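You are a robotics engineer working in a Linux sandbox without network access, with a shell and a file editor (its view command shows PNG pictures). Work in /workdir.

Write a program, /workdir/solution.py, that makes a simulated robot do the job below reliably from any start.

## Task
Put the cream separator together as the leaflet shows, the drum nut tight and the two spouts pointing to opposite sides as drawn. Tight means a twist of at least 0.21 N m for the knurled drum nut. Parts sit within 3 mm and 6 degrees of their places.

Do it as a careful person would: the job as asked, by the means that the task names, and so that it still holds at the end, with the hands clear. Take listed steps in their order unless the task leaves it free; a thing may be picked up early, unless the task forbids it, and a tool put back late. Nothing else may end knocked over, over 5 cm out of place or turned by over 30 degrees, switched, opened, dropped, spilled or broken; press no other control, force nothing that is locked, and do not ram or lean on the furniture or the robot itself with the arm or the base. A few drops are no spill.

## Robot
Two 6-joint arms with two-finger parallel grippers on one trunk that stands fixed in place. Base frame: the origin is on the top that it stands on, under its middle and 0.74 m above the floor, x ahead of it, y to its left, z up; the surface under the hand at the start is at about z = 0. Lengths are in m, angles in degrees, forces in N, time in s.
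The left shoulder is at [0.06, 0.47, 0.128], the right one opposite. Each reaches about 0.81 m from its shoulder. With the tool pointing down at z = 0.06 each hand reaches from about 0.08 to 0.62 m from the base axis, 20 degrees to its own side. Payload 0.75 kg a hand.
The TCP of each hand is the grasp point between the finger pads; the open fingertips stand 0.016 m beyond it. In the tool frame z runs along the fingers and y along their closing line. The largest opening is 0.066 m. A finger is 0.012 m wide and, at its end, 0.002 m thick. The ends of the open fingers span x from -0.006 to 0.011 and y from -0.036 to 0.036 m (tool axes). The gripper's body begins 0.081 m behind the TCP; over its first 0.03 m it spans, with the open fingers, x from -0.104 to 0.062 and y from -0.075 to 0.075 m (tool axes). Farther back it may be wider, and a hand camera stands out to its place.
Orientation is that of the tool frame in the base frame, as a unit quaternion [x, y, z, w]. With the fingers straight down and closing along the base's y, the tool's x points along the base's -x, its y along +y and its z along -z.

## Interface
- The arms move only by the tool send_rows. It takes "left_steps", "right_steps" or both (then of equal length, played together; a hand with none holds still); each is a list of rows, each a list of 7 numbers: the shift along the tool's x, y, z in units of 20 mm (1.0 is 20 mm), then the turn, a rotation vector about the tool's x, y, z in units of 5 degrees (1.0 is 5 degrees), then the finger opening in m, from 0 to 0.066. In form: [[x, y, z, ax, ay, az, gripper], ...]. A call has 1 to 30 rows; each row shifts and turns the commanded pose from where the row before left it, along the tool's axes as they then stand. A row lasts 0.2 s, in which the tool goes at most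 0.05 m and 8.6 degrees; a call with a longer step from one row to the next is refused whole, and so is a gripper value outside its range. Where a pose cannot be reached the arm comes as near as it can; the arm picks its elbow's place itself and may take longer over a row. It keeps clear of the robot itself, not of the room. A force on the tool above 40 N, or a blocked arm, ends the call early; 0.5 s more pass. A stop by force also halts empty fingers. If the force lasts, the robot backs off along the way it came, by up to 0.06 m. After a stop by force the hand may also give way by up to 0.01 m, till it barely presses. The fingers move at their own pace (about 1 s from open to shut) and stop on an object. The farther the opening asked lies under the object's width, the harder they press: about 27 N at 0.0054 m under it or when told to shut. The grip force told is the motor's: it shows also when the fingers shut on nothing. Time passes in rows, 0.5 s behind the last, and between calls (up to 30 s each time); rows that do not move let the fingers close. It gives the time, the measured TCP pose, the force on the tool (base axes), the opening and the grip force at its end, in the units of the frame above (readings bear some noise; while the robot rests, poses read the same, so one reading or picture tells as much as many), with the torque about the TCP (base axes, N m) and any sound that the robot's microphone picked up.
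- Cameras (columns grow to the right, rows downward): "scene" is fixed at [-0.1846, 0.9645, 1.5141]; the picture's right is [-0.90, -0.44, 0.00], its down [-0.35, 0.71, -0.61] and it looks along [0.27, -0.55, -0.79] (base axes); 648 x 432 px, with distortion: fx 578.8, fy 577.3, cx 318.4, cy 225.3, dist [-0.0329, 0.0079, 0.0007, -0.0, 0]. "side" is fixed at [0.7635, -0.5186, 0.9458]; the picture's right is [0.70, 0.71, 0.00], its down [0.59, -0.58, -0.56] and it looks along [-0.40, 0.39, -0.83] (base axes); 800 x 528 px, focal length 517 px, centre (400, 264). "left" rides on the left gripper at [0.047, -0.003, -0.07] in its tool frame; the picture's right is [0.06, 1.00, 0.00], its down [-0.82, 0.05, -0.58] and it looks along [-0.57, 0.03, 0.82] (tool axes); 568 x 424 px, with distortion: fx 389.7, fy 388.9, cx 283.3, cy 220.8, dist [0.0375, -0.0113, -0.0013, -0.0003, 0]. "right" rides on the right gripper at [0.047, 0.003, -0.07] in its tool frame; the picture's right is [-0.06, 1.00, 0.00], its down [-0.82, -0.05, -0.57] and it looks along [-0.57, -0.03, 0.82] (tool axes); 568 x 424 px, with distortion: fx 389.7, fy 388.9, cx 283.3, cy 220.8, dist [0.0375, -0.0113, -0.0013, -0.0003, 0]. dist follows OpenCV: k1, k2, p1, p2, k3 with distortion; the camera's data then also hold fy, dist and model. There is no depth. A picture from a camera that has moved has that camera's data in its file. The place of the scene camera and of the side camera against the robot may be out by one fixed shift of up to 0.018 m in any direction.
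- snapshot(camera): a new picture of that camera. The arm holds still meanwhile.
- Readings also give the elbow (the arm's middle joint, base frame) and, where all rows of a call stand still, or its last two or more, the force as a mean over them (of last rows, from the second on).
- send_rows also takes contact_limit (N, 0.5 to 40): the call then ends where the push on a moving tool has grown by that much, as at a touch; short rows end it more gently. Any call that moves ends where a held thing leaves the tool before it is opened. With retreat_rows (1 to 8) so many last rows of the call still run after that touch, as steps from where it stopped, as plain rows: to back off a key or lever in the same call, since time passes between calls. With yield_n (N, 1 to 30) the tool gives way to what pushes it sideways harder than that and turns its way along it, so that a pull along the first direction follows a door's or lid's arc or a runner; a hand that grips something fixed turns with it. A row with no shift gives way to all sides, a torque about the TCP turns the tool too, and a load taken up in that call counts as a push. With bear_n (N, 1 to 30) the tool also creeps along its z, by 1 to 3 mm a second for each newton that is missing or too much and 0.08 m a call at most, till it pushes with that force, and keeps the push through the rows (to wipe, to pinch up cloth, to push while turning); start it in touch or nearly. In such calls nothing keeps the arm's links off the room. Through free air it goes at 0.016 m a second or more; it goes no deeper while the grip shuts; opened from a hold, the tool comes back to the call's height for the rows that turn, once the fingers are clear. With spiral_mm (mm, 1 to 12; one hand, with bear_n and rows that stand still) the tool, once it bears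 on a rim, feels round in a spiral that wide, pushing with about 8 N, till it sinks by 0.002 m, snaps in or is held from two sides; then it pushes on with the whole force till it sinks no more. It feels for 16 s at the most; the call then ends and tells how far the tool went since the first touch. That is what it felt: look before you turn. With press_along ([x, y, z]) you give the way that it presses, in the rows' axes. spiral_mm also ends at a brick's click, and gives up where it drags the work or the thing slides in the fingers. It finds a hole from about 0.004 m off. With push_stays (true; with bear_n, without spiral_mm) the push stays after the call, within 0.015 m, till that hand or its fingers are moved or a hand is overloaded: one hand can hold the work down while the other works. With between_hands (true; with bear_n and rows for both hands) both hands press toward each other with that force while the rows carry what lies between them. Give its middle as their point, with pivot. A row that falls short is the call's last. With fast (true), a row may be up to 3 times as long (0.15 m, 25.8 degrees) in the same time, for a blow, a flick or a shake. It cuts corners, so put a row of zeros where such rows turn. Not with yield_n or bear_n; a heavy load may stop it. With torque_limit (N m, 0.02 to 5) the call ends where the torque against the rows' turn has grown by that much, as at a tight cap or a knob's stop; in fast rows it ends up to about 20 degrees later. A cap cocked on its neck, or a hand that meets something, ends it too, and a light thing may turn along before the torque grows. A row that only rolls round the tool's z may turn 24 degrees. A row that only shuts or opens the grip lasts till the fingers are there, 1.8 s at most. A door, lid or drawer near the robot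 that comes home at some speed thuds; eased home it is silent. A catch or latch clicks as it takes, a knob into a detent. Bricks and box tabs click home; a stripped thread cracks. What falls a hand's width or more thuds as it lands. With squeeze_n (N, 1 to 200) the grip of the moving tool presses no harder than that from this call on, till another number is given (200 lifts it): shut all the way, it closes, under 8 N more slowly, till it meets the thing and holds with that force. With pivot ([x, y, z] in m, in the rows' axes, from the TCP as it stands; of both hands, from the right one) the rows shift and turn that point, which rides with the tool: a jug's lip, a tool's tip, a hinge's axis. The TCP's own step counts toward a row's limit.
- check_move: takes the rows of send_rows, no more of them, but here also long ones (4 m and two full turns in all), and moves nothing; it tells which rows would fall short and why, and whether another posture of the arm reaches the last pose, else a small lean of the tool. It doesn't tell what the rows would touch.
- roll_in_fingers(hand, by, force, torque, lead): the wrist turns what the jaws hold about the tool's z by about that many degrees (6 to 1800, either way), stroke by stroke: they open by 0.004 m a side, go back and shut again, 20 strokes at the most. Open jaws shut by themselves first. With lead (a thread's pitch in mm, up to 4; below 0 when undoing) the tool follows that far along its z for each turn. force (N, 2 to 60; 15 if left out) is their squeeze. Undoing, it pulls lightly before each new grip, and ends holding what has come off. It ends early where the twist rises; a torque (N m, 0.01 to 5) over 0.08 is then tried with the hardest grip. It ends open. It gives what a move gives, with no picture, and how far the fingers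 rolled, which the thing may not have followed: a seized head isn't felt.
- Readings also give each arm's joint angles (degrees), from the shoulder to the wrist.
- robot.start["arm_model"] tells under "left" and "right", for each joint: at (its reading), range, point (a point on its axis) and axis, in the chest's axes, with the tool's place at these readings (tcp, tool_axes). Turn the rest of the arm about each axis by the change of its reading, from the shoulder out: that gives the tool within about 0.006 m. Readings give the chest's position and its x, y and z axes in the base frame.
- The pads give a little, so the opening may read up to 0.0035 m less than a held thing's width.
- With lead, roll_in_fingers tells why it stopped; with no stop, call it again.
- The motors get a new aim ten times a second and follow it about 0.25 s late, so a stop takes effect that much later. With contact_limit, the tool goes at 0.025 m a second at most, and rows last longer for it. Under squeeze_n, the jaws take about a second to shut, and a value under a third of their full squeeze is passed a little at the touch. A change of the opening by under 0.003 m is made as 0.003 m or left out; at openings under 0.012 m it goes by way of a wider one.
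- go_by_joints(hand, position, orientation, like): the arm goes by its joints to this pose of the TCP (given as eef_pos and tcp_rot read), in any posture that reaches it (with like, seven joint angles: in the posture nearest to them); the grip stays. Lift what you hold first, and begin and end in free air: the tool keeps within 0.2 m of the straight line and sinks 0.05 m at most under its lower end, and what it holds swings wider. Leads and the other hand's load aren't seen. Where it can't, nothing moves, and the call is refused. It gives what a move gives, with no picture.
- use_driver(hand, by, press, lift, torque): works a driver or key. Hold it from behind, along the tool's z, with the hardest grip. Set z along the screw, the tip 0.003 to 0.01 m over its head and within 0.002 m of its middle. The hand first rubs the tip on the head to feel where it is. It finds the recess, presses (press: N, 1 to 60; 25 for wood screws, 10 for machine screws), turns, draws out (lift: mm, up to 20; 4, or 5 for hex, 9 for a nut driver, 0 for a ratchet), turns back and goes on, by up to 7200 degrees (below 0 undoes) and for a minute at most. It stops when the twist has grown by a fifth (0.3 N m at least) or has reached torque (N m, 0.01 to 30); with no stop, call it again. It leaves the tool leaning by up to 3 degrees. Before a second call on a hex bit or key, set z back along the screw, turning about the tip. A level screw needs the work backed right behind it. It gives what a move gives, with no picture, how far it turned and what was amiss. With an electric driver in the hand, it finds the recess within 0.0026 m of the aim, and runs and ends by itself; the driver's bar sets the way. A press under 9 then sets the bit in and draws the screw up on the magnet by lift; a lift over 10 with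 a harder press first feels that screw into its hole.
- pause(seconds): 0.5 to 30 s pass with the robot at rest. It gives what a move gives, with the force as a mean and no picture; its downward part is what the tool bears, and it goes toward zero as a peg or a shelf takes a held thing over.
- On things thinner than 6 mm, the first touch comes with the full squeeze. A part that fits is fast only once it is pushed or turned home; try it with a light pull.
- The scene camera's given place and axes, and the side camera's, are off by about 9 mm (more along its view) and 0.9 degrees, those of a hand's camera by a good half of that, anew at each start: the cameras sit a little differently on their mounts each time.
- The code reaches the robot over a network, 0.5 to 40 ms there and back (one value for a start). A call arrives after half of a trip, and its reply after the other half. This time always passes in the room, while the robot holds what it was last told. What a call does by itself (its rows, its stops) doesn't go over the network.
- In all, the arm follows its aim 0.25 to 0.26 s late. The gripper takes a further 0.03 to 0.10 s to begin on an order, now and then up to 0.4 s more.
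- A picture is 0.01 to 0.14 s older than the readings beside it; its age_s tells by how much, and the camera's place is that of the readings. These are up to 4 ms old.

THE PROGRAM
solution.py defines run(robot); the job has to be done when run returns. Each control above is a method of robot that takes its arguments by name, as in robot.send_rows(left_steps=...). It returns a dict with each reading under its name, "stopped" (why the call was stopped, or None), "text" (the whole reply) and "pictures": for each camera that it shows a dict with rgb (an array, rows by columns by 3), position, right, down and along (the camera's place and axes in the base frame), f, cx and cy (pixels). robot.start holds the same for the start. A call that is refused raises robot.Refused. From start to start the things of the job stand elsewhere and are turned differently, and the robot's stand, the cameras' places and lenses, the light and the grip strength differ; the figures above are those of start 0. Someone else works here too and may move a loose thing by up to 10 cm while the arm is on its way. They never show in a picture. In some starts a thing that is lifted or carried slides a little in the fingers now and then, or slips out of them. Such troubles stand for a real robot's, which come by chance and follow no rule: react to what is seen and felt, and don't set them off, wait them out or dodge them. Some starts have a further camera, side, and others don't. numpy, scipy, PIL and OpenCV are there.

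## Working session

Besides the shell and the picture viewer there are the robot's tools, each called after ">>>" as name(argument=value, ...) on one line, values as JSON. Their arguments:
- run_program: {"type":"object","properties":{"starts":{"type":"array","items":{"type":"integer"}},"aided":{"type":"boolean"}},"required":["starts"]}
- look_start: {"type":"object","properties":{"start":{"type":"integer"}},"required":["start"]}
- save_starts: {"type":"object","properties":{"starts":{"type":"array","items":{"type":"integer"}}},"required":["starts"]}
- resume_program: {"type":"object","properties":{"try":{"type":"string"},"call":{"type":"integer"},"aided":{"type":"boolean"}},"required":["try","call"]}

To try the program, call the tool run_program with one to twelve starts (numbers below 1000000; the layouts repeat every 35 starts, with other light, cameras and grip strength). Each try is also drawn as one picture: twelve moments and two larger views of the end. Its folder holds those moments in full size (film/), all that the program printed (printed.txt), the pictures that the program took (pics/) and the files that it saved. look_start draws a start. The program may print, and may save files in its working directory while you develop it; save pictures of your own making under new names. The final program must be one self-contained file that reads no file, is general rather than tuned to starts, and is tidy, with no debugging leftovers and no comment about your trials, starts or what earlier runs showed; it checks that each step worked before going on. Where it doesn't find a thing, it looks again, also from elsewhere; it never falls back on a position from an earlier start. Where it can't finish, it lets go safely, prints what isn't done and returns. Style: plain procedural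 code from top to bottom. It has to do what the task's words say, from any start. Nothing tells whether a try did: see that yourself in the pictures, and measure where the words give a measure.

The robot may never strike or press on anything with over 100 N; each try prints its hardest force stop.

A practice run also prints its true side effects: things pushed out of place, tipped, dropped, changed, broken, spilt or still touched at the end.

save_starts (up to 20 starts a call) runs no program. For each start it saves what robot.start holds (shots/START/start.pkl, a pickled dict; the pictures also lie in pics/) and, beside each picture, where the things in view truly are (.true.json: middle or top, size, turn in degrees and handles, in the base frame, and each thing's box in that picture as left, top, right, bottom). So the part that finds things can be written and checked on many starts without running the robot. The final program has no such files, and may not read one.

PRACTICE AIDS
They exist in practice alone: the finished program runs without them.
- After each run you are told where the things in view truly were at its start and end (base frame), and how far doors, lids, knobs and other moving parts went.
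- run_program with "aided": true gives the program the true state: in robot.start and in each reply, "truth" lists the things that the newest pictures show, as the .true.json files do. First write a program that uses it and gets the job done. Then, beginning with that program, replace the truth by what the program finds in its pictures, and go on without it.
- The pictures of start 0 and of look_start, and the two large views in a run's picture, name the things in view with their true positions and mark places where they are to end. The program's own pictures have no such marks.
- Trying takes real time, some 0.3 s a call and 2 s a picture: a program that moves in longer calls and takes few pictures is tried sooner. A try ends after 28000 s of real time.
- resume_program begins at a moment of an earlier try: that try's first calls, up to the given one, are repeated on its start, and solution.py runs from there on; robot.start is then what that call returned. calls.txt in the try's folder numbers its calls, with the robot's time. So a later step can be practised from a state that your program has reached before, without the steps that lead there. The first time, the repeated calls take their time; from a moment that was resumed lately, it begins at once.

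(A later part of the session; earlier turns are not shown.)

```bash
cd /workdir && cat src/60_finding.py src/65_looking.py
```

```text
# ---------------------------------------------------------------------------------------------
# Finding things

TABLE = np.array([[-40.0, -680.0], [760.0, 600.0]])           # where a thing can be reached at all
LOOSE_FIT = spread(8.0, 4 * DEG)


def make_thing(name, pose, state="standing"):
    return Record(name=name, shape=SHAPES[name], pose=pose, state=state, hits=0.0, misses=0, turned=False)


def convincing(view, form, fit, quality=0.55):
    return fit is not None and fit.quality > quality and colour_share(view, form, fit) > 0.55


def upright(pose, form):
    return frame([pose[0, 3], pose[1, 3], form.rest])


def locate(view, form, pose, reach, others=()):
    """Fits a shape that is within reach of this pose. A fit from the pose itself is preferred."""
    widths = (2.5, 2, 1.5, 1.5, 1, 1)
    direct = fit_pose(view, form, pose, others, LOOSE_FIT, widths)
    if direct and direct.quality > 0.85:
        return direct
    tilts = grid(*[span(min(reach / 6, 6), 3) * DEG] * 2, [0])
    while True:
        shifts = sight_shifts(view, pose, reach, reach)
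        pose = ranked_poses(view, form, [moved(pose, spin=tilt) for tilt in tilts], shifts, others)[0]
        if reach < 12:
            break
        reach /= 3
    found = fit_pose(view, form, pose, others, LOOSE_FIT, widths)
    return found if not direct or (found and found.quality > direct.quality + 0.03) else direct


def best_fit(view, form, fit, poses, shifts, others=()):
    """The best of a given fit and of those that begin at these poses and shifts."""
    rivals = [fit_pose(view, form, pose, others, LOOSE_FIT, (4, 4, 3, 2, 1.5, 1.5, 1, 1))
              for pose in ranked_poses(view, form, poses, shifts, others)[:8]]
    return max(filter(None, [fit, *rivals]), key=lambda rival: rival.quality + 0.04 * (rival is fit), default=None)


def sight_base(view):
    """Fits the base to the largest red patch of a view, which need not be calibrated yet."""
    form = SHAPES["base"]
    red = cv2.morphologyEx((colour_maps(view)["red"] & (view.covered == 0)).astype(np.uint8),
                           cv2.MORPH_CLOSE, np.ones((15, 15)))
    count, _, stats, centres = cv2.connectedComponentsWithStats(red)
    if count < 2 or stats[1:, 4].max() < 5000:
        return None
    centre = pixels_on_level(view, centres[1:][[stats[1:, 4].argmax()]], form.height / 2)[0]
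    fit = locate(view, form, frame(centre * [1, 1, 0]), 40)
    return fit if convincing(view, form, fit) and fit.share > 0.7 else None


def sight_known(w, view, target=None):
    """Measures the things that the view should show, and counts for each whether it does."""
    for thing in present(w):
        if (thing.state in ("held", "loose") or length(thing.pose[:3, 3] - view.pose[:3, 3]) > 560
                or sighting_of(view, thing)):
            continue
        others = present(w, thing)
        share = visible_edges(view, thing.shape, thing.pose, others)[2]
        if share < (0.1 if thing is target else 0.25 if thing.state == "seated" else 0.45):
            continue
        reach = doubt(w, view, thing)
        fit = locate(view, thing.shape, thing.pose, reach, others)
        if (convincing(view, thing.shape, fit, 0.45 if thing is target else 0.55)
                and length((fit.pose - thing.pose)[:2, 3]) < 4 + 2 * reach):
            add_sighting(view, thing, fit)
            thing.hits, thing.misses = thing.hits + fit.quality * fit.share, 0
        elif share > 0.8:
            thing.misses += 1


def sighting_of(view, thing):
    return next((sighting for sighting in view.sightings if sighting.thing is thing), None)


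def candidates(view, form, free, count):
    """The places where a standing shape lies best on the view's edges."""
    middle, eye, found = form.rest + form.height / 2, view.pose[:3, 3], []
    wanted = colour_maps(view)[form.colour] & (direction_maps(view).max(0) > 70) & free
    for pixel in grid(np.arange(36, view.size[0], 71), np.arange(36, view.size[1], 71)):
        centre = pixels_on_level(view, pixel[None], middle)[0]
        far = length(centre - eye)
        margin = 36 + form.radius * view.focal[0] / far * 0.7
        (left, top), (right, bottom) = np.maximum(pixel - margin, 0).astype(int), (pixel + margin).astype(int)
        if far > 600 or wanted[top:bottom, left:right].sum() < 25:
            continue
        origin = centre - Z * form.height / 2
        points, tangents = outline(form, eye - origin, 5 * far / view.focal[0])
        pick = np.linspace(0, len(points) - 1, 70).astype(int)
        points = points[pick] + origin
        normals = unit(project(view, points + 0.1 * tangents[pick]) - project(view, points))[:, ::-1] * [1, -1]
        shifts = pixels_on_level(view, pixel + grid(span(36, 2), span(36, 2)), middle) - centre
        scores = edge_scores(view, points, normals, shifts)
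        for _ in range(2):
            best = scores.argmax()
            found.append((scores[best], origin + shifts[best]))
            scores[length(shifts - shifts[best]) < form.radius] = 0
    places = []
    for score, place in sorted(found, key=lambda entry: -entry[0]):
        if (score > 0.2 and (place[:2] > TABLE[0]).all() and (place[:2] < TABLE[1]).all()
                and all(length(place - other) > form.radius for other in places)):
            places.append(place)
    return places[:count]


def overlap(first, second):
    apart = length(first.pose[:2, 3] - second.pose[:2, 3])
    return apart < 0.8 * (first.shape.radius + second.shape.radius)


def sight_new(w, view, names):
    """Looks for things of these kinds in a calibrated view and adds them to the known ones."""
    free = (view.covered == 0).astype(np.uint8)
    for sighting in view.sightings:
        points = visible_edges(view, sighting.thing.shape, sighting.thing.pose)[0]
        if len(points):
            hull = cv2.convexHull(project(view, points).astype(np.int32))
            cv2.polylines(cv2.fillConvexPoly(free, hull, 0), [hull], True, 0, 9)
    known, found = present(w), []
    for name in names:
        form = SHAPES[name]
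        for place in candidates(view, form, free > 0, 12 if name == "disc" else 3):
            thing = make_thing(name, frame(place))
            if any(overlap(thing, s.thing) and s.thing.hits > 1.5 for s in view.sightings):
                continue
            others = [other for other in known if not overlap(thing, other)]
            fit = locate(view, form, thing.pose, 5, others)
            if (convincing(view, form, fit, 0.6) and fit.share > 0.55 and lean_of(fit.pose) < 7 * DEG
                    and abs(fit.pose[2, 3] - form.rest) < 12):
                thing.pose, thing.hits = upright(fit.pose, form), fit.quality * fit.share
                found.append((fit.quality * np.sqrt(fit.share) * len(fit.pixels) ** 0.15, thing, fit))
    for _, thing, fit in sorted(found, key=lambda entry: -entry[0]):
        rivals = [other for other in present(w) if other.state != "held" and overlap(thing, other)]
        if all(other.misses and (other.hits < 1.5 or other.name == thing.name) for other in rivals):
            for other in rivals:
                other.state = "gone"
            w.things.append(thing)
            add_sighting(view, thing, fit)


def mark_scores(w, views, name, poses):
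    """How well a thing's marks lie on edges of these views at each of these poses."""
    edges = np.array(MARKS[name], float)
    counts = np.clip(length(edges[:, 1] - edges[:, 0]) / 6, 1, 14).astype(int)
    points = np.vstack([start + (end - start) * ((np.arange(count) + 0.5) / count)[:, None]
                        for (start, end), count in zip(edges, counts)])
    tangents = np.repeat(unit(edges[:, 1] - edges[:, 0]), counts, axis=0)
    poses = np.array(poses)
    points = np.einsum("pij,nj->pni", poses[:, :3, :3], points) + poses[:, None, :3, 3]
    tangents = np.einsum("pij,nj->pni", poses[:, :3, :3], tangents)
    total, count = np.zeros(len(poses)), np.zeros(len(poses))
    for view in views:
        pixels = project(view, points)
        shown = in_sight(view, pixels) & (local(view.pose, points)[..., 2] > 10)
        if len(poses) < 1000:
            shown[shown] = unhidden(points[shown], view.pose[:3, 3], present(w))
        along = project(view, points[shown] + 0.1 * tangents[shown]) - pixels[shown]
        layers = np.round(np.arctan2(-along[:, 0], along[:, 1]) * 12 / np.pi).astype(int) % 12
        column, row = (pixels[shown] + 0.5).astype(int).T
        scores = np.zeros(shown.shape)
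        scores[shown] = direction_maps(view)[layers, row, column] / 255
        if SHAPES[name].colour in ("blue", "yellow"):
            tinted = cv2.dilate(colour_maps(view)[SHAPES[name].colour].astype(np.uint8), np.ones((5, 5)))
            scores[shown] *= tinted[row, column]
        total, count = total + scores.sum(1), count + shown.sum(1)
    return total / (count + 0.7 * points.shape[1])


def find_yaw(w, thing, views):
    """Turns a thing about its axis to where its marks are seen. Tells whether they are, clearly."""
    yaws = span(45 if thing.name in ("base", "bottom") else 180, 1) * DEG
    scores = mark_scores(w, views, thing.name, [thing.pose @ frame(rotation=turn(yaw * Z)) for yaw in yaws])
    best = yaws[scores.argmax()]
    near = np.abs(wrap(yaws - best)) < 3.5 * DEG
    if scores.max() < max(0.1, 2 * np.median(scores)):
        return False
    yaw = best + np.average(wrap(yaws - best)[near], weights=scores[near] ** 3)
    thing.pose[:3, :3], thing.turned = thing.pose[:3, :3] @ turn(yaw * Z), True
    return True


def find_leaflet(w, views):
    """Finds the leaflet's stand from its foot and side edges."""
    def best(places, count):
        poses = [frame([x, y, 0], turn(yaw * DEG * Z)) for x, y, yaw in places]
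        return places[np.argsort(-mark_scores(w, views, "leaflet", poses))[:count]]

    views = [view for view in views if view.pose[0, 2] > 0]
    lines = best(grid(np.arange(480, 760, 2), [0], span(24, 1)), 12)
    places = np.vstack([line + grid([0], span(200, 2), [0]) @ turn(line[2] * DEG * Z).T for line in lines])
    x, y, yaw = best(places, 1)[0]
    return make_thing("leaflet", frame([x, y, 0], turn(yaw * DEG * Z) @ LEAFLET_LEAN))


# ---------------------------------------------------------------------------------------------
# Looking around

CAMERA = np.array([47.0, 0.0, -70.0])                         # in the tool's frame
SIGHT = unit(np.array([-0.42, 0.0, 0.9]))                     # from the camera past the fingertips
CELLS = np.array([cell for cell in grid(np.arange(0, 750, 30), np.arange(-660, 601, 30), [25])
                  if 130 < min(length((cell - shoulder)[:2]) for shoulder in SHOULDER.values()) < 700])


def snapshot(w, arm):
    picture = w.robot.snapshot(camera=arm.hand)["pictures"][arm.hand]
    if arm.mount_quality < 0.9 and arm.width > WIDE - 1:
        find_mount(arm, picture)
    for view in w.views:
        view.light = view.directions = view.colours = None
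    w.views.append(hand_view(arm, picture))
    return w.views[-1]


def forget_pictures(w):
    for view in w.views:
        view.rgb = view.light = view.directions = view.colours = view.covered = None


def missing(w):
    """The kinds of things of which not all are known for sure."""
    names = [step.name for step in STEPS] + ["holder"]
    sure = [thing.name for thing in present(w)
            if thing.state != "standing" or (thing.hits > 1.2 and thing.misses < 2)]
    return [name for name in dict.fromkeys(names) if sure.count(name) < names.count(name)]


def weed(w):
    """Drops the things that were seen by mistake, or twice, or have turned up elsewhere."""
    standing = [thing for thing in present(w, w.base) if thing.state == "standing"]
    for thing in sorted(standing, key=lambda thing: thing.hits):
        kin = [other for other in present(w, thing) if other.name == thing.name]
        surplus = sum(other.hits > 1.2 and not other.misses for other in kin) >= max(
            sum(step.name == thing.name for step in STEPS), 1)
        if (thing.misses > 1.1 * thing.hits or (surplus and (thing.misses or thing.hits < 1.2))
                or any(other.state == "standing" and overlap(thing, other) for other in kin)):
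            thing.state = "gone"


def study(w, view, target=None):
    """Measures all that a view shows, looks in it for what is missing, and calibrates the arm."""
    sight_known(w, view, target)
    calibrate(w)
    weed(w)
    if missing(w):
        sight_new(w, view, missing(w))
        calibrate(w)
    return view


def looking_at(target, axes, distance):
    return frame(target - axes @ (CAMERA + distance * SIGHT), axes)


def bearing_of(arm, place):
    offset = place - SHOULDER[arm.hand]
    return np.arctan2(offset[1], offset[0])


def view_from(w, arm, pose):
    """The view that the open hand would have at this pose; None if it cannot get there."""
    q = joints_for(arm, pose)
    if q is None or joint_room(arm, q) < 3 * DEG or room(w, arm, [q], hand_points(WIDE))[0] < 18:
        return None
    return Record(**vars(arm.blank), pose=pose @ arm.mount, q=q, arm=arm, tool=pose)


def look_closely(w, arm, thing, yaw, tilt, level=0.5, back=0.0):
    """Takes a picture of a thing from close by, with the hand turned about like this if it can be.
    The camera aims at this share of the thing's height and stands so much farther back."""
    form, best = thing.shape, (np.inf, None)
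    target = carry(thing.pose, Z * form.height * level)
    near = 125 + 1.2 * form.radius + 0.45 * form.height + back
    options = grid(span(180, 30) * DEG, np.arange(-12, 61, 12) * DEG, (0, 40, 100))
    costs = np.abs(options - [0, tilt, 0]) @ [1 / (30 * DEG), 1 / (16 * DEG), 1 / 40]
    for cost, (swing, lean, farther) in sorted(zip(costs, options), key=lambda entry: entry[0]):
        if cost >= best[0]:
            break
        view = view_from(w, arm, looking_at(target, pointing(yaw + swing, lean), near + farther))
        if view:
            share = visible_edges(view, form, thing.pose, present(w, thing))[2]
            best = min(best, (cost + 12 * max(0.8 - share, 0), view.tool), key=lambda entry: entry[0])
    if best[1] is None:
        raise Mishap(f"the {thing.name} cannot be looked at")
    arm.opening = WIDE
    travel(w, arm, best[1])
    return snapshot(w, arm)


def coverage(w, view):
    """How well a view shows each cell of the table, from 0 to 0.9."""
    eye, shown = view.pose[:3, 3], local(view.pose, CELLS)[:, 2] > 0
    for offset in (22 * X, -22 * X, 22 * Y, -22 * Y):
        shown &= in_sight(view, project(view, CELLS + offset))
    shown[shown] = unhidden(CELLS[shown], eye, [thing for thing in present(w) if thing.shape.height > 50])
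    return shown * np.clip((600 - length(CELLS - eye)) / 200, 0, 0.9)


def lookouts(w, arm):
    """Views of the table from all over an arm's reach."""
    inward, views = -np.sign(SHOULDER[arm.hand][1]), []
    for bearing, yaw in grid(np.arange(-45, 91, 15) * inward, (-45, 0, 45)) * DEG:
        for reach, height, tilt in ((190, 220, -22), (260, 250, -12), (350, 260, -8), (440, 240, -6),
                                    (480, 230, 2), (360, 340, 0)):
            view = view_from(w, arm, around_shoulder(arm, bearing, reach, height, yaw, tilt * DEG))
            if view:
                view.shown = coverage(w, view)
                views.append(view)
    return views


def search(w, found, unseen, limit):
    """Looks over the table, first where most is unseen, until found() is true."""
    places = [view for arm in w.arms.values() for view in lookouts(w, arm)]

    def worth(place):
        way = np.abs(place.q - true_joints(place.arm)).max() / (40 * DEG)
        return place.shown @ unseen / (3 + way + 4 * (place.arm is not w.working))

    for _ in range(limit):
        if found() or not places:
            break
        place = places.pop(int(np.argmax([worth(place) for place in places])))
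        arm = take_turn(w, place.arm)
        arm.opening = WIDE
        try:
            travel(w, arm, place.tool)
        except Mishap:
            continue
        unseen = unseen * (1 - coverage(w, study(w, snapshot(w, arm))))
        for thing in present(w):
            if thing.state == "standing" and thing.hits <= 1.2 and not thing.misses:
                unseen[length((CELLS - thing.pose[:3, 3])[:, :2]).argmin()] += 4


def find_base(w, arm):
    """Looks at the base from three sides, which gives the arm its first calibration."""
    seen = []
    for shift in ((0, 0), (0, 0), (0, 140), (0, -140), (-140, 0), (100, 0)):
        for swing, tilt in ((0, 22), (48, 6), (-48, 6)):
            target = (w.base.pose[:3, 3] if w.base else np.array([410.0, 0, 0])) + [*shift, 40]
            axes = pointing(bearing_of(arm, target) + swing * DEG, tilt * DEG)
            place = view_from(w, arm, looking_at(target, axes, 255))
            if place is None or len(seen) >= 3:
                continue
            travel(w, take_turn(w, arm), place.tool)
            view = snapshot(w, arm)
            fit = sight_base(view)
            if fit:
                if w.base is None:
                    w.base = make_thing("base", upright(fit.pose, SHAPES["base"]), "seated")
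                    w.things.append(w.base)
                add_sighting(view, w.base, fit)
                calibrate(w, 3)
                seen.append(view)
    if len(seen) < 2:
        raise Mishap(f"the {arm.hand} hand does not find the base")
    for view in seen:
        study(w, view)


def survey(w):
    """Calibrates both arms and finds the base, the leaflet and the parts."""
    for arm in w.arms.values():
        travel(w, arm, around_shoulder(arm, arm.read[0], 260, 260))
        park(w, arm)
    for arm in w.arms.values():
        find_base(w, arm)
    unseen = np.prod([1 - coverage(w, view) for view in w.views], axis=0)
    search(w, lambda: not set(missing(w)) - {"holder"}, unseen, 24)
    for thing in present(w):
        if thing.name in MARKS and thing.name != "bottom":
            find_yaw(w, thing, [view for view in w.views if sighting_of(view, thing)])
    w.fixtures.append(find_leaflet(w, w.views))
    w.floor = 0.0
    forget_pictures(w)
```

```bash
cd /workdir && sed -n 1,260p src/70_handling.py
```

```text
# ---------------------------------------------------------------------------------------------
# Handling the parts

def part(name, mate, seat, entry, tips, width, opening, squeeze, wall=0.0, drop=0.0, yaw=None, stroke=0.0,
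         feel=False):
    """A step of the leaflet. The part is centred on its mate and ends at the height seat; entry
    above that it begins to be guided, and drop above that it is let go. The fingertips take it
    at the height tips of the part: across its middle, or by its wall at this radius. It ends
    turned by yaw against the base, and the hand has to be able to turn it by stroke there.
    With feel, its mate stands firmly enough to feel on it for the way in."""
    return Record(**locals())


STEPS = [
    part("bottom", "base", 67, 13, tips=50, width=14, opening=40, squeeze=200, stroke=90 * DEG, feel=True),
    part("seal", "bottom", 88, 3.5, tips=2.5, width=3.7, opening=16, squeeze=8, wall=28.1, drop=4.8),
    part("distributor", "bottom", 91, 76, tips=44, width=20.2, opening=44, squeeze=20, feel=True),
    *[part("disc", "distributor", 95 + 3.5 * k, 37.5 - 3.5 * k, tips=-5.5, width=51, opening=64, squeeze=14,
           drop=8.5 - 0.2 * k, feel=True) for k in range(8)],
    part("top disc", "distributor", 123, 9, tips=17, width=27.6, opening=46, squeeze=20, feel=True),
    part("hood", "bottom", 92, 18, tips=56, width=36.2, opening=54, squeeze=25, feel=True),
    part("nut", "hood", 154, 13, tips=6.5, width=32, opening=48, squeeze=14, drop=9, stroke=100 * DEG),
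    part("skim spout", "base", 65, 7, tips=57.5, width=7.6, opening=24, squeeze=200, wall=47.3, yaw=90 * DEG),
    part("cream spout", "skim spout", 125, 7, tips=43.5, width=7.6, opening=24, squeeze=200, wall=47.3,
         yaw=-90 * DEG),
    part("chamber", "cream spout", 171, 7, tips=22, width=4.2, opening=22, squeeze=200, wall=49),
    part("float", "chamber", 183, 8, tips=15, width=16, opening=34, squeeze=15),
    part("bowl", "chamber", 203, 7, tips=48, width=3.7, opening=24, squeeze=200, wall=84.1),
    part("tap", "bowl", 213, 18.5, tips=70, width=22, opening=44, squeeze=200),
]
TIGHT = 0.33                           # N m, with a margin for the friction in the wrist
PITCH = 2.0


def mate_of(w, step):
    return next(thing for thing in [w.base] + w.stack if thing.name == step.mate)


def seat_of(w, step, yaw, height=0.0):
    """The pose of a part at this height above its place."""
    return frame([*mate_of(w, step).pose[:2, 3], step.seat + height], turn(yaw * Z))


def hover_height(w, step):
    """How far above its place a part is clear of the machine."""
    reach = SHAPES[step.name].radius + 10
    top = max(thing.pose[2, 3] + z for thing in [w.base] + w.stack for r, z in thing.shape.profile if r < reach)
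    return max(top - step.seat, step.entry) + 22


def grip_on(step, yaw, tilt, side):
    """The tool's pose in the frame of the part. Tilted fingers meet a wall a little behind their
    tips. On the seal the hand leans outward, to clear the drum's stem."""
    axes = turn(-5 * DEG * side * (step.name == "seal") * X) @ pointing(0, tilt)
    tips = np.array([6 * np.sin(tilt) if step.wall else 0, side * step.wall, step.tips])
    return frame(rotation=turn(yaw * Z)) @ frame(tips - axes @ TIPS, axes)


def rise_of(step):
    """From how far above the fingers come down on a part."""
    return SHAPES[step.name].height - step.tips + 10


def strain(arm, poses):
    """A cost for how near these poses are to the arm's limits."""
    path = [joints_for(arm, pose) for pose in poses]
    if any(q is None or joint_room(arm, q) < 4 * DEG for q in path):
        return np.inf
    _, _, elbow, roll, bend, spin = np.array(path).T / DEG
    return np.max(np.maximum(52 - elbow, 0) ** 2 / 100 + np.maximum(28 - bend, 0) ** 2 / 100
                  + (roll / 70) ** 2 + (spin / 120) ** 2)


def crowding(w, arm, poses, openings, *but):
    """A cost for how near the hand comes to things at these poses and openings."""
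    cloud = np.vstack([hand_points(opening, False) for opening in openings])
    gap = room(w, arm, [joints_for(arm, pose) for pose in poses], cloud, *but).min()
    return (16 / gap) ** 2 if gap > 3 else np.inf


def choose_grip(w, step, thing):
    """The hand and the grip that suit both taking a part and putting it in its place."""
    options, hover = [], hover_height(w, step)
    fixed = None if step.yaw is None else step.yaw + yaw_of(w.base.pose)
    sides = (-1, 1) if step.wall else (0,)
    for arm in w.arms.values():
        bearing = bearing_of(arm, w.base.pose[:3, 3])
        for tilt, side in grid(np.arange(0, 50, 7) * DEG, sides):
            yaws = bearing + span(70, 10) * DEG
            places = [Record(yaw=yaw, poses=[seat_of(w, step, swing, height) @ grip_on(step, yaw, tilt, side)
                                             for swing in {-step.stroke / 2, 0, step.stroke / 2}
                                             for height in (step.drop, hover)]) for yaw in yaws]
            picks = []
            for yaw in (yaws - fixed if fixed is not None else span(180, 90 if thing.turned else 15) * DEG):
                grip = grip_on(step, yaw, tilt, side)
                picks.append(Record(yaw=yaw, grip=grip, poses=[raised(thing.pose @ grip, height)
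                                                               for height in (0, rise_of(step))]))
            for end in picks + places:
                end.strain, end.crowding = strain(arm, end.poses), None
            for pick, place in (zip(picks, places) if fixed is not None
                                else [(pick, place) for pick in picks for place in places]):
                cost = pick.strain + place.strain + (tilt / (24 * DEG)) ** 2 + 0.5 * (arm is not w.working)
                options.append(Record(cost=cost, arm=arm, tilt=tilt, pick=pick, place=place))
    best = Record(cost=np.inf)
    for option in sorted(options, key=lambda option: option.cost):
        if option.cost >= best.cost:
            break
        pick, place = option.pick, option.place
        if pick.crowding is None:
            own = gaps_to(thing, carry(pick.poses[0], hand_points(step.opening, False))).min()
            pick.crowding = np.inf if own < 1 else crowding(w, option.arm, pick.poses, (step.opening, step.width), thing)
        if place.crowding is None:
            place.crowding = crowding(w, option.arm, place.poses, [step.width + 6], thing)
        option.cost += pick.crowding + place.crowding
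        best = min(best, option, key=lambda option: option.cost)
    if best.cost == np.inf:
        return None
    return Record(arm=best.arm, tilt=best.tilt, grip=best.pick.grip, pick_yaw=best.pick.yaw + yaw_of(thing.pose),
                  place_yaw=best.place.yaw, seat_yaw=best.place.yaw - best.pick.yaw, cost=best.cost, tries=0)


def read_yaw(w, thing, view=None):
    """Finds which way a spout points, with further pictures if this one does not show it."""
    if view and find_yaw(w, thing, [view]):
        return
    arm = take_turn(w, min(w.arms.values(), key=lambda arm: length(thing.pose[:3, 3] - SHOULDER[arm.hand])))
    for swing in np.array([0, 60, -60]) * DEG:
        view = study(w, look_closely(w, arm, thing, bearing_of(arm, thing.pose[:3, 3]) + swing, 0, back=90), thing)
        if find_yaw(w, thing, [view]):
            return
    raise Mishap(f"the channel of the {thing.name} is not seen")


def next_thing(w, step):
    """A part for this step and how to handle it. Searches for one if none is known."""
    def known():
        return [thing for thing in present(w) if thing.name == step.name and thing.state in ("standing", "loose")]

    if not known():
        lost = [thing.pose[:3, 3] for thing in w.things if thing.name == step.name and thing.state == "gone"]
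        unseen = 0.02 + sum(np.exp(-(length((CELLS - place)[:, :2]) / 130) ** 2) for place in lost[-1:])
        search(w, known, unseen * np.ones(len(CELLS)), 30)
    for thing in sorted(known(), key=lambda thing: (thing.state != "loose", thing.misses, -min(thing.hits, 1.5),
                                                    thing.pose[0, 3])):
        if step.yaw is not None and not thing.turned:
            read_yaw(w, thing)
        plan = choose_grip(w, step, thing)
        if plan:
            return thing, plan
    raise Mishap(f"the {step.name} is out of reach" if known() else f"the {step.name} is not found")


def measure_anew(w, view, thing):
    """Studies a close view of a thing. Tells whether the thing is there."""
    sighting = sighting_of(study(w, view, thing), thing)
    if thing.state == "loose":
        fit = locate(view, thing.shape, thing.pose, 5, present(w, thing))
        if convincing(view, thing.shape, fit, 0.45):
            thing.pose = aligned(thing.pose, fit.pose)
        return convincing(view, thing.shape, fit, 0.45)
    if sighting and sighting.trust < 0.3:
        former = make_thing(thing.name, thing.pose.copy(), "gone")
        for other in w.views[:-1]:
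            if sighting_of(other, thing):
                sighting_of(other, thing).thing = former
        calibrate(w, 3)
    return sighting is not None


def grip_spread(arm, shift, spin):
    """The covariance of a hold that is unsure by a shift at the fingertips and a turn about them."""
    lever = np.eye(6)
    lever[:3, 3:] = np.cross(np.eye(3), arm.hold[:3, 3] - TIPS).T
    return lever @ spread(shift, spin) @ lever.T


def gripping(arm, step):
    """Whether the fingers have closed on something as wide as the part."""
    return max(step.width - 4.5, 1.0) < arm.width < step.width + 5


def pick_up(w, step):
    """Fetches a part for this step."""
    thing, plan = next_thing(w, step)
    arm, mate = take_turn(w, plan.arm), mate_of(w, step)
    if w.measured is not arm:
        measure_anew(w, look_closely(w, arm, mate, plan.place_yaw, plan.tilt), mate)
        w.measured = arm
    view, yaw = look_closely(w, arm, thing, plan.pick_yaw, plan.tilt), yaw_of(thing.pose)
    if not measure_anew(w, view, thing):
        thing.state = "gone"
        study(w, view)
        raise Mishap(f"the {step.name} is not where it was")
    if step.yaw is not None and find_yaw(w, thing, [view]) and abs(wrap(yaw_of(thing.pose) - yaw)) > 8 * DEG:
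        raise Mishap(f"the {step.name} has been turned")
    arm.opening = step.opening
    travel(w, arm, run_up(arm, thing.pose @ plan.grip, TIPS, rise_of(step)))
    if not measure_anew(w, snapshot(w, arm), thing):
        thing.misses += 1
        raise Mishap(f"the {step.name} is not where it was")
    pose = thing.pose @ plan.grip
    glide(w, arm, pose, 5)
    if tool_pose(arm)[2, 3] > pose[2, 3] + 7:
        raise Mishap(f"the fingers came down on the {step.name}")
    settle(w, arm, pose, TIPS, 1.0, 1.0, 3)
    hold = invert(tool_pose(arm)) @ thing.pose
    set_fingers(w, arm, 0, step.squeeze)
    if not gripping(arm, step):
        raise Mishap(f"the fingers did not get the {step.name}")
    if thing.state == "standing":
        w.home = thing.pose.copy()
        if thing.shape.rest:
            w.fixtures.append(make_thing("seal stand" if step.name == "seal" else "peg", frame([*w.home[:2, 3], 0])))
    thing.state = "gone"
    arm.held, w.plan = make_thing(step.name, thing.pose.copy(), "held"), plan
    arm.hold = moved(hold, Y * (invert(plan.grip) - hold)[1, 3])
    arm.unsure = grip_spread(arm, 0.6, np.array([3 if step.wall else 1, 1.5, 1]) * DEG)
    w.things.append(arm.held)
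    lift(w, arm, step, 28)


def lift(w, arm, step, height):
    """Lifts the held part straight up; over the machine, until it is clear of it."""
    if length((tool_pose(arm) @ arm.hold - w.base.pose)[:2, 3]) < 30:
        height = hover_height(w, step) - height_above(arm, step)
    if height > 3:
        glide(w, arm, raised(tool_pose(arm), height), 7, False)


def measure_hold(w, arm, step, view):
    """Refines how the part sits in the hand, from a view of either hand. Tells whether it shows."""
    thing, tool = arm.held, tool_pose(arm)
    form, expected, others = thing.shape, tool @ arm.hold, present(w, arm.held)
    fit = locate(view, form, expected, 3, others)
    if not convincing(view, form, fit, 0.85):
        sideways = span(8 if step.wall else 0, 4)
        swung = [tool @ turned_about(arm.hold, TIPS, swing) for swing in grid(sideways, span(28, 4), sideways) * DEG]
        fit = best_fit(view, form, fit, swung, sight_shifts(view, expected, 7, 7), others)
    if not convincing(view, form, fit, 0.45):
        return False
    thing.pose, sighting = fit.pose, make_sighting(view, thing, fit)
    study(w, view, mate_of(w, step))
    camera, weight = invert(tool_pose(arm)) @ view.pose, sighting.weight
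    if view.arm is not arm:
        weight = loosened(weight, sighting.pose[:3, 3], 0.5, 0.025)
    seen, axes = camera @ sighting.pose, np.kron(np.eye(2), camera[:3, :3])
    weight = axes @ weight @ axes.T
    gap = np.r_[(seen - arm.hold)[:3, 3], np.cross(arm.hold[:3, 2], seen[:3, 2])]
    slid = grip_spread(arm, np.array([4, 0.4, 4]), np.array([10, 10, 10] if step.wall else [3, 10, 3]) * DEG)
    for unsure in (arm.unsure + grip_spread(arm, 0.2, 0.3 * DEG), arm.unsure + slid):
        gain = np.linalg.solve(np.eye(6) + weight @ unsure, weight)
        if gap @ gain @ gap < 20:
            break
    change = unsure @ gain @ gap
    arm.hold, arm.unsure = moved(arm.hold, change[:3], change[3:]), unsure - unsure @ gain @ unsure
    thing.pose = tool_pose(arm) @ arm.hold
    return True
```

```bash
cd /workdir && sed -n 260,510p src/70_handling.py; cat src/90_main.py dev/e3.py dev/harness.py dev/build.sh dev/nt.sh
```

```text
def look_from_aside(w, arm, step):
    """Has the other hand look at the held part over its mate. That also shows how the drum
    bottom's square hub is turned."""
    other, thing, hub = other_arm(w, arm), arm.held, step.name == "bottom"
    try:
        for swing in np.array([0, 30, -30] if hub else [0]) * DEG:
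            view = look_closely(w, other, thing, bearing_of(other, thing.pose[:3, 3]) + swing, 56 * DEG, 0.1,
                                0 if hub else 70)
            seen, before = measure_hold(w, arm, step, view), yaw_of(thing.pose)
            if seen and hub and find_yaw(w, thing, [view]):
                arm.hold = invert(tool_pose(arm)) @ thing.pose
                square = yaw_of(w.base.pose)
                turned = w.plan.seat_yaw + yaw_of(thing.pose) - before
                w.plan.seat_yaw = square + np.round((turned - square) / (90 * DEG)) * 90 * DEG
                break
    except Mishap:
        pass
    park(w, other)


def holding_at(w, arm, step, height):
    """The tool's pose that has the held part upright at this height above its place."""
    return seat_of(w, step, w.plan.seat_yaw, height) @ invert(arm.hold)


def height_above(arm, step):
    """How far the held part is above its place."""
    return carry(tool_pose(arm), arm.hold[:3, 3])[2] - step.seat


def count_as_fallen(w, arm, step):
    """The seal hangs aslant in the fingers and is carried so. Takes for its hold the level pose
    that it will fall into about its lowest point."""
    lowest = carry(arm.hold, step.wall * unit(local(arm.hold, TIPS) * [1, 1, 0]))
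    arm.hold = turned_about(arm.hold, lowest, np.cross(arm.hold[:3, 2], w.plan.grip[2, :3]))


def bring(w, arm, step):
    """Brings the held part to just above where it begins to be guided."""
    hover = hover_height(w, step)
    for _ in range(3):
        travel(w, arm, holding_at(w, arm, step, hover))
        if not measure_hold(w, arm, step, snapshot(w, arm)):
            raise Mishap(f"the {step.name} is not seen in the hand")
        if step.name == "seal" or lean_of(arm.held.pose) < 2 * DEG:
            break
    if step.name == "seal":
        count_as_fallen(w, arm, step)
    elif step.name == "bottom" or w.plan.tries > 1:
        look_from_aside(w, arm, step)
    over, entry = holding_at(w, arm, step, hover - 3), holding_at(w, arm, step, step.entry + 3)
    start = run_up(arm, entry, arm.hold[:3, 3], 9)
    drive(w, arm, straight_path(arm, tool_pose(arm), over, 5) + straight_path(arm, over, start, 10)
          + straight_path(arm, start, entry, 3.5))
    settle(w, arm, entry, arm.hold[:3, 3], 0.5, 2.0)


def lower(w, arm, start, way):
    """Lowers the arm's aim by so much from this pose."""
    drive(w, arm, straight_path(arm, start, raised(start, -way), 3.5 + way / 12), False)


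def press_down(w, arm, rows, **options):
    """Lets the hand sink until it bears lightly on what is under it."""
    send_poses(w, arm, [arm.command] * rows, press_along=(-tool_pose(arm)[2, :3]).tolist(), **options)


def put_in(w, arm, step):
    """Lowers the part in short stages, so that it does not press hard where it catches, and feels
    for the way in where it does. Tells whether it gets down."""
    end, aim = step.drop or -1.5, holding_at(w, arm, step, step.entry + 3)
    presses = [dict(rows=5, bear_n=2)] + [dict(rows=2, bear_n=5, spiral_mm=3)] * step.feel
    for stop in [stop for stop in (*(step.entry - np.array([4.5, 11, 17.5])), 6) if stop > end + 2.5] + [end]:
        way, enough = height_above(arm, step) - stop, max(stop, 0) + (3.5 if stop == step.drop else 2.3)
        if way > 1.5:
            lower(w, arm, aim, way)
            aim = raised(aim, -way)
        for options in presses:
            if height_above(arm, step) > enough:
                press_down(w, arm, **options)
                aim = frame(tool_pose(arm)[:3, 3], aim[:3, :3])
        if height_above(arm, step) > enough:
            return False
    if step.name in ("bottom", "tap"):
        measure_hold(w, arm, step, snapshot(w, arm))
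    return height_above(arm, step) < max(step.drop, 0) + 4


def swing(w, arm, start, centre, angle, pace, sink=0.0):
    """Turns the tool from this pose about an upright axis, by pace a row, and lets it sink."""
    path = [joints_for(arm, raised(turned_about(start, centre, share * angle * Z), -share * sink))
            for share in eased(int(abs(angle) / pace + 2.2))]
    if any(q is None for q in path):
        raise Mishap("a turn is out of reach")
    drive(w, arm, path, False)


def screw_down(w, arm, step):
    """Turns the nut on, stroke by stroke, until it sits on the hood and is tight. The fingers
    slip on it before the twist can harm the thread."""
    nut, grip, height = arm.held, invert(arm.hold), height_above(arm, step)
    centre, angle = seat_of(w, step, 0)[:3, 3], step.stroke / 2
    for _ in range(30):
        sink = PITCH * angle / (360 * DEG)
        swing(w, arm, seat_of(w, step, w.plan.seat_yaw + angle - step.stroke / 2, height - 0.5) @ grip,
              centre, -angle, 7 * DEG, sink)
        twist, angle, grip = arm.twist / np.cos(w.plan.tilt), step.stroke, w.plan.grip
        set_fingers(w, arm, step.opening)
        swing(w, arm, seat_of(w, step, w.plan.seat_yaw - angle / 2, height) @ grip, centre, angle, 8 * DEG)
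        height = measure_height(w, arm, step, nut, height - sink)
        if height < 1.5 and abs(twist) > TIGHT:
            return
        set_fingers(w, arm, 0, step.squeeze)


def measure_height(w, arm, step, thing, height):
    """How far the part between the open fingers is above its place."""
    view, thing.pose = snapshot(w, arm), seat_of(w, step, w.plan.seat_yaw, height)
    study(w, view)
    fit = locate(view, thing.shape, thing.pose, 3)
    if not convincing(view, thing.shape, fit, 0.45):
        raise Mishap(f"the {step.name} is not seen")
    thing.pose = fit.pose
    return fit.pose[2, 3] - step.seat


def let_go(w, arm, step):
    """Opens the fingers and lifts them off the part."""
    thing, pose = arm.held, tool_pose(arm)
    thing.pose, thing.state = pose @ arm.hold, "loose"
    set_fingers(w, arm, min(step.width + (6 if step.wall else 14), WIDE))
    arm.held = None
    glide(w, arm, raised(pose, rise_of(step)), 7)
    return thing


def put_back(w, arm, step):
    """Sets the held part down where it stood."""
    pose = w.home @ invert(arm.hold)
    travel(w, arm, raised(pose, 35))
    glide(w, arm, raised(pose, 2), 5)
    press_down(w, arm, rows=5, bear_n=2)
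    thing = let_go(w, arm, step)
    thing.pose, thing.state, thing.hits = w.home, "standing", 1.5


def look_at_seat(w, arm, step, thing, swing=0.0):
    """Measures a part that was let go on the machine. Gives a sighting if it is seen there."""
    form, others = thing.shape, present(w, thing)
    seat = thing.pose = seat_of(w, step, w.plan.seat_yaw)
    view = look_closely(w, arm, thing, w.plan.place_yaw + swing, min(w.plan.tilt, 20 * DEG))
    study(w, view, mate_of(w, step))
    fit, w.measured = locate(view, form, seat, 3, others), arm
    if not convincing(view, form, fit, 0.6):
        poses = [moved(seat, height * Z, (x * DEG, y * DEG, 0))
                 for x, y, height in grid(span(24, 6), span(24, 6), np.arange(0, step.entry + 8, 10))]
        fit = best_fit(view, form, fit, poses, sight_shifts(view, seat, 8, 6), others)
    if not convincing(view, form, fit, 0.45):
        return None
    thing.pose = aligned(seat, fit.pose)
    return make_sighting(view, thing, fit)


def in_place(w, step, thing):
    """Whether a part is where the leaflet wants it."""
    miss = (thing.pose - seat_of(w, step, 0))[:3, 3]
    if step.name == "seal":
        return length(miss[:2]) < 1.1 and lean_of(thing.pose) < 2.5 * DEG
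    return (length(miss[:2]) < 3 and abs(miss[2]) < 2.5 and lean_of(thing.pose) < 4 * DEG
            and (step.yaw is None or abs(wrap(yaw_of(thing.pose) - yaw_of(w.base.pose) - step.yaw)) < 3 * DEG))


def push_to_middle(w, step, thing):
    """Pushes the seal off the step that it rides on, with the slanted back of a finger."""
    x, y = (thing.pose - seat_of(w, step, 0))[:2, 3]
    options = []
    for arm in w.arms.values():
        for tilt, side, askew in grid((35 * DEG, 42 * DEG, 49 * DEG), (-1, 1), span(30, 15) * DEG):
            axes, yaw = pointing(0, tilt), np.arctan2(y, x) - side * 90 * DEG + askew
            poses = [seat_of(w, step, yaw) @ frame([0, side * radius, height] - axes @ (12.4, -side * 9.3, -2), axes)
                     for radius, height in ((42, 24), (42, 4), (27.5, 4))]
            cost = strain(arm, poses) + (askew / (12 * DEG)) ** 2
            if cost < np.inf:
                options.append((cost + crowding(w, arm, poses[:2], [0], thing), arm, poses))
    cost, arm, (over, beside, inside) = min(options, key=lambda option: option[0], default=(np.inf, None, [0] * 3))
    if cost == np.inf:
        raise Mishap("the seal is out of reach")
    set_fingers(w, take_turn(w, arm), 0, 10)
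    travel(w, arm, over)
    glide(w, arm, beside, 6)
    glide(w, arm, inside, 3, False)
    glide(w, arm, beside, 6, False)
    glide(w, arm, over, 6)


def check_seat(w, step, thing):
    """Looks at a part that was let go, from another side too if it seems out of its place."""
    for swing in np.array([0, 0, 0, 0, 0] if step.name == "seal" else [0, 40]) * DEG:
        sighting = look_at_seat(w, w.working, step, thing, swing)
        view = w.views[-1]
        if sighting and step.yaw is not None:
            read_yaw(w, thing, view)
        if sighting and in_place(w, step, thing):
            thing.pose, thing.state = frame(thing.pose[:3, 3], turn(yaw_of(thing.pose) * Z)), "seated"
            view.sightings.append(sighting)
            calibrate(w)
            return
        if sighting and step.name == "seal":
            push_to_middle(w, step, thing)
    thing.state, thing.turned = "loose" if sighting else "gone", step.yaw is not None
    raise Mishap(f"the {step.name} does not sit in its place")


def back_off(w, step):
    """After a mishap, lifts the working hand clear, with its part if it still has one."""
    arm = w.working
    if arm.held and not gripping(arm, step):
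        arm.held.pose, arm.held.state, arm.held = tool_pose(arm) @ arm.hold, "gone", None
    if arm.held:
        lift(w, arm, step, 10)
    elif arm.opening < WIDE:
        set_fingers(w, arm, max(arm.opening, step.opening))
        glide(w, arm, raised(tool_pose(arm), rise_of(step)), 6, False)


def do_step(w, step):
    """Fetches a part, puts it in its place and checks that it sits there."""
    if w.working.held and w.plan.tries >= 3:
        put_back(w, w.working, step)
    if not w.working.held:
        pick_up(w, step)
    arm = w.working
    w.plan.tries += 1
    bring(w, arm, step)
    if not put_in(w, arm, step):
        raise Mishap(f"the {step.name} does not go in")
    if step.name == "nut":
        screw_down(w, arm, step)
    thing = let_go(w, arm, step)
    check_seat(w, step, thing)
    w.stack.append(thing)
    forget_pictures(w)


# ---------------------------------------------------------------------------------------------
# The job

def wake(robot):
    fixtures = [make_thing("pole", frame())] + [make_thing("arm foot", frame(place * [1, 1, 0]))
                                                for place in SHOULDER.values()]
    w = Record(robot=robot, arms={hand: make_arm(hand) for hand in HANDS}, working=None, things=[], views=[],
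               fixtures=fixtures, floor=100.0, base=None, stack=[], plan=None, home=None, measured=None)
    take_reading(w, robot.start)
    for hand, arm in w.arms.items():
        arm.command = read_pose(robot.start, hand)
        find_mount(arm, robot.start["pictures"][hand])
    return w


def try_step(w, step):
    """Does a step, beginning anew after each mishap. Gives the last mishap if it stays undone."""
    reason = None
    for _ in range(10):
        try:
            if reason:
                back_off(w, step)
            return do_step(w, step)
        except Mishap as mishap:
            reason = str(mishap)
    return reason


def run(robot):
    w = wake(robot)
    survey(w)
    for step in STEPS[len(w.stack):]:
        reason = try_step(w, step)
        if reason:
            print(f"Not done, from the {step.name} on: {reason}.")
            return
    park(w, w.working)
def try_step(w, step):
    reason = None
    for _ in range(_CFG.get('tries', 5)):
        try:
            if reason:
                _save(w, 'mishap'); back_off(w, step)
            return do_step(w, step)
        except Mishap as mishap:
            reason = str(mishap)
            if 'not found' in reason: break
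    return reason
_search = search
def search(w, found, unseen, limit): _search(w, found, unseen, limit if not w.floor == 0 else 8)


# ===== practice harness (not part of the final program) =====
import pickle as _pickle, time as _time, traceback as _tb, os as _os, json as _json
np.set_printoptions(precision=2, suppress=True, linewidth=220)
_CFG = globals().get('_CFG', {})
_CFG.update(_CFG.get('per', {}).get(int(''.join(c for c in _os.environ.get('LAY', _os.getcwd().split('start')[-1]) if c.isdigit()) or -1), {}))
class _Stop(BaseException): pass
class _Logged:
    def __init__(s, robot, n=0):
        s._r = robot; s.start = robot.start; s.Refused = robot.Refused; s.n = n; s.t = robot.start.get('t', 0)
        s.log = [dict(n=n, name='start', args={}, r=s._strip(robot.start))]; s.last = robot.start
    def _strip(s, r):
        r = dict(r); r['pictures'] = {k: {a: b for a, b in v.items() if a != 'rgb'} for k, v in (r.get('pictures') or {}).items()}; return r
    def __getattr__(s, name):
        f = getattr(s._r, name)
        def call(**k):
            s.n += 1
            try: r = f(**k)
            except Exception as e:
                s.log.append(dict(n=s.n, name=name, args=k, r=None, err=str(e))); _note('REFUSED', name, str(e)[:200]); raise
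            s.t = r.get('t', s.t); s.log.append(dict(n=s.n, name=name, args=k, r=s._strip(r)))
            if 't' in r: s.last = r
            head = r.get('text', '').split('t: ')[0].strip()
            if r.get('stopped') or (head and name != 'snapshot'): _note('  reply', name, (head or r['stopped'])[:300])
            for line in r.get('text', '').split('\n'):
                if 'sound' in line.lower(): _note('  SOUND', line[:200])
            return r
        return call
    def save(s): _pickle.dump(s.log, open('log.pkl', 'wb'))
_R = None; _W = None
def _note(*a):
    open('notes.txt', 'a').write(f'{_R.n if _R else 0} {_R.t if _R else 0:.0f} ' + ' '.join(str(round(float(x), 2)) if isinstance(x, (float, np.floating)) else str(x) for x in a) + '\n')
def _wrap(name, after=None, before=None):
    if name not in globals(): return
    f = globals()[name]
    def g(*a, **k):
        b = before(*a, **k) if before else None
        r = f(*a, **k)
        if after: after(r, b, *a, **k)
        return r
    globals()[name] = g
def _pose(p): return f'{p[:3, 3]} lean {np.array([p[0, 2], p[1, 2]]) / DEG}'
def _overlay(w, view, extra=()):
    im = view.rgb[:, :, ::-1].copy()
    items = [(s.thing.shape, view.pose @ s.pose, f'{s.thing.name} {s.trust:.1f}', (0, 255, 0), s.thing) for s in view.sightings] + list(extra)
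    for form, pose, label, col, th in items:
        px = project(view, visible_edges(view, form, pose, present(w, th) if th is not None else ())[0])
        for u in (px + .5).astype(int): im[u[1], u[0]] = col
        if len(px): u = tuple(px.mean(0).astype(int).tolist()); cv2.putText(im, label, (u[0] - 30, u[1]), 0, .4, (0, 0, 0), 3); cv2.putText(im, label, (u[0] - 30, u[1]), 0, .4, (0, 255, 255), 1)
    _os.makedirs('ov', exist_ok=True); cv2.imwrite(f'ov/{view.n:04d}.jpg', im, [1, 88])
def _snap(view, b, w, arm):
    view.n, view.width = _R.n, arm.width; _os.makedirs('vw', exist_ok=True); cv2.imwrite(f'vw/{view.n:04d}.png', view.rgb[:, :, ::-1]); _overlay(w, view)
def _study(r, b, w, view, *a):
    _note('  view', view.n, view.arm.hand, 'play', view.play / DEG, ' '.join(f'{s.thing.name}:{s.trust:.2f}' + ('' if s.thing.state != 'seated' else str(((view.pose @ s.pose) - s.thing.pose)[:3, 3].round(1))) for s in view.sightings), 'missed', [t.name for t in present(w) if t.misses])
    _overlay(w, view)
def _held(ok, b, w, arm, step, view):
    if not ok: _note('  held NOT SEEN', view.arm.hand); return
    fit = _FIT; view.held = (step.name, invert(view.pose) @ arm.held.pose)
    _note('  held', view.arm.hand, 'q %.2f share %.2f' % (fit.quality, fit.share), 'change', (arm.hold - b)[:3, 3], turn_between(b, arm.hold) / DEG, 'fit-hold', (view.pose @ _SIGHT.pose - arm.held.pose)[:3, 3], 'lean', arm.held.pose[:2, 2] / DEG, 'w', arm.width)
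    _overlay(w, view, [(arm.held.shape, arm.held.pose, 'held', (255, 0, 255), arm.held)])
def _settle(r, b, w, arm, pose, point, *a):
    _note('  settle', _R.n - b[0], 'first', b[1], 'end', carry(tool_pose(arm), point) - carry(pose, point), turn_between(pose, tool_pose(arm)) / DEG)
def _plan(p, b, w, step, thing):
    _note('PLAN', step.name, thing.pose[:3, 3].round(), p and (p.arm.hand, 'tilt', round(p.tilt / DEG), 'pick', round(wrap(p.pick_yaw) / DEG), 'place', round(p.place_yaw / DEG), 'cost', round(float(p.cost), 1)), 'cpu', _time.process_time() - b)
def _save(w, tag):
    d = Record(**{**vars(w), 'robot': None}); keep = [(v, dict(vars(v))) for v in w.views]; forget_pictures(w)
    _os.makedirs('ck', exist_ok=True); _pickle.dump((_R.n, d), open(f'ck/{_R.n:04d}_{tag}.pkl'.replace(' ', ''), 'wb'))
    for v, k in keep: vars(v).update(k)
    _note('CHECKPOINT', tag, 'cpu', round(_time.process_time()), _time.strftime('%H:%M:%S'), 'MB', __import__('resource').getrusage(0).ru_maxrss // 1024); _R.save()
    if tag == _CFG.get('stop'): raise _Stop
def _surveyed(r, b, w):
    _note('SURVEY', len(w.views), 'missing', missing(w), '|'.join(f'{t.name} {t.pose[:2, 3].round()} h{t.hits:.1f}' + (f' yaw {yaw_of(t.pose) / DEG:.0f}' if t.turned else '') for t in present(w)), 'leaflet', w.fixtures[-1].pose[:2, 3].round(), round(np.arctan2(-w.fixtures[-1].pose[0, 1], w.fixtures[-1].pose[1, 1]) / DEG))
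    _save(w, 'survey')
def _seat(s, b, w, arm, step, thing, *a):
    _note('SEAT', step.name, bool(s) and round(_FIT.quality, 2), step.seat, _pose(moved(thing.pose, -w.base.pose[:3, 3])), 'mate', (mate_of(w, step).pose - w.base.pose)[:2, 3]); _overlay(w, w.views[-1], [(thing.shape, thing.pose, '', (255, 0, 255), thing)])
_wrap('snapshot', _snap); _wrap('study', _study); _wrap('survey', _surveyed); _wrap('look_at_seat', _seat); _wrap('push_to_middle', lambda *a: _note('  pushed'))
def _made(s, b, view, thing, fit):
    global _FIT, _SIGHT
    if thing.state in ('held', 'loose'): _FIT, _SIGHT = fit, s
_wrap('make_sighting', _made)
_wrap('put_back', lambda *a: _note('  PUT BACK'))
_wrap('measure_hold', _held, lambda w, arm, *a: arm.hold.copy())
_wrap('find_yaw', lambda r, b, w, thing, views: _note('  yaw', thing.name, r, b / DEG, '->', yaw_of(thing.pose) / DEG), lambda w, thing, views: yaw_of(thing.pose))
_wrap('press_down', lambda r, b, w, arm, **k: _state(arm, _STEP, f'press {k}'))
def _stepped(w, step, *a):
    global _STEP; _STEP = step
_wrap('settle', _settle, lambda w, arm, pose, point, *a: (_R.n, carry(tool_pose(arm), point) - carry(pose, point)))
_wrap('choose_grip', _plan, lambda *a: _time.process_time())
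_wrap('set_fingers', lambda r, b, w, arm, *a: _note('  fingers', a, 'width', arm.width, 'force', _R.last[arm.hand + '_grip_force']))
def _state(arm, step, tag):
    p = tool_pose(arm) @ arm.hold
    _note('  state', tag, (p - seat_of(_W, step, 0))[:3, 3], 'yaw', yaw_of(p) / DEG, 'lean', p[:2, 2] / DEG, 'F', _R.last[arm.hand + '_force'], 'M', _R.last[arm.hand + '_moment'], 'w', arm.width)
_wrap('lower', lambda r, b, w, arm, start, way: _state(arm, _STEP, f'lower {way:.1f}'))
_wrap('pick_up', lambda r, b, w, step: _save(w, f'hold{len(w.stack)}'))
_wrap('do_step', lambda r, b, w, *a: _save(w, f'done{len(w.stack)}'), _stepped)
_wrap('bring', lambda r, b, w, *a: _save(w, f'entry{len(w.stack)}'))
_wrap('swing', lambda r, b, w, arm, start, centre, angle, *a: _note('  swing', round(angle / DEG), 'twist', arm.twist, 'F', _R.last[arm.hand + '_force'], 'M', _R.last[arm.hand + '_moment'], 'w', arm.width, 'lag', turn_between(turned_about(start, centre, angle * Z), tool_pose(arm)) / DEG, (tool_pose(arm) - turned_about(start, centre, angle * Z))[:3, 3]))
_wrap('measure_height', lambda r, b, w, arm, step, thing, h: (_note('  height', h, '->', r, _pose(moved(thing.pose, -w.base.pose[:3, 3]))), _overlay(w, w.views[-1], [(thing.shape, thing.pose, '', (255, 0, 255), thing)])))
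_mishap_init = lambda s, *a: (_note('MISHAP', *a), Exception.__init__(s, *a))[1]
Mishap.__init__ = _mishap_init
def _load(robot):
    n, w = _pickle.load(open(_CFG['resume'], 'rb')); w.robot = robot; robot.n = n
    for t in w.things + w.fixtures: t.shape = SHAPES[t.name]
    vars(w).setdefault('home', None)
    for h, a in w.arms.items():
        for k, v in vars(make_arm(h)).items(): vars(a).setdefault(k, v)
    return w
if 'only' in _CFG:
    class _Steps(list):
        def __getitem__(s, k): return [list(s)[i] for i in _CFG['only']][k]
    STEPS = _Steps(STEPS)
def _woke(w, *a):
    global _W; _W = w
if _CFG.get('resume'): wake = _load; survey = lambda w: None
_wrap('wake', _woke)
_run = run
def run(robot):
    global _R
    _R = robot = _Logged(robot)
    try: globals().get('experiment', _run)(robot)
    except _Stop: pass
    except Exception: print(_tb.format_exc()[-700:]); _note(_tb.format_exc())
    finally:
        if _W is not None: _CFG['stop'] = None; _save(_W, 'end')
        print('calls', robot.n, 't', robot.t, 'cpu', round(_time.process_time()), 'steps', _W and len(_W.stack))
#!/bin/bash
# usage: dev/build.sh "dict(stop='done1', resume='...')" [extra.py]
cd /workdir; (cat src/*.py; echo; echo "_CFG = ${1:-dict()}"; cat $2 dev/harness.py) > solution.py; python -m py_compile solution.py
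#!/bin/bash
# usage: nt.sh run [from-call] [to-call]
awk -v a=${2:-0} -v b=${3:-99999} '$1>=a && $1<=b' /workdir/runs/$1/notes.txt | grep -E 'PLAN|SEAT|held|state|MISHAP|reply|pushed|PUT|swing|height|yaw|SOUND|REFUSED|Error' | grep -v SURVEY | sed -E 's/\{.rows.: [0-9], //; s/ cpu .*//; s/ +/ /g; s/\[ /[/g; s/ \]/]/g; s/([0-9]\.[0-9])[0-9] /\1 /g; s/([0-9]\.[0-9])[0-9]\]/\1]/g; /swing/!s/ M \[.*//' | cut -c1-${W:-170}
```

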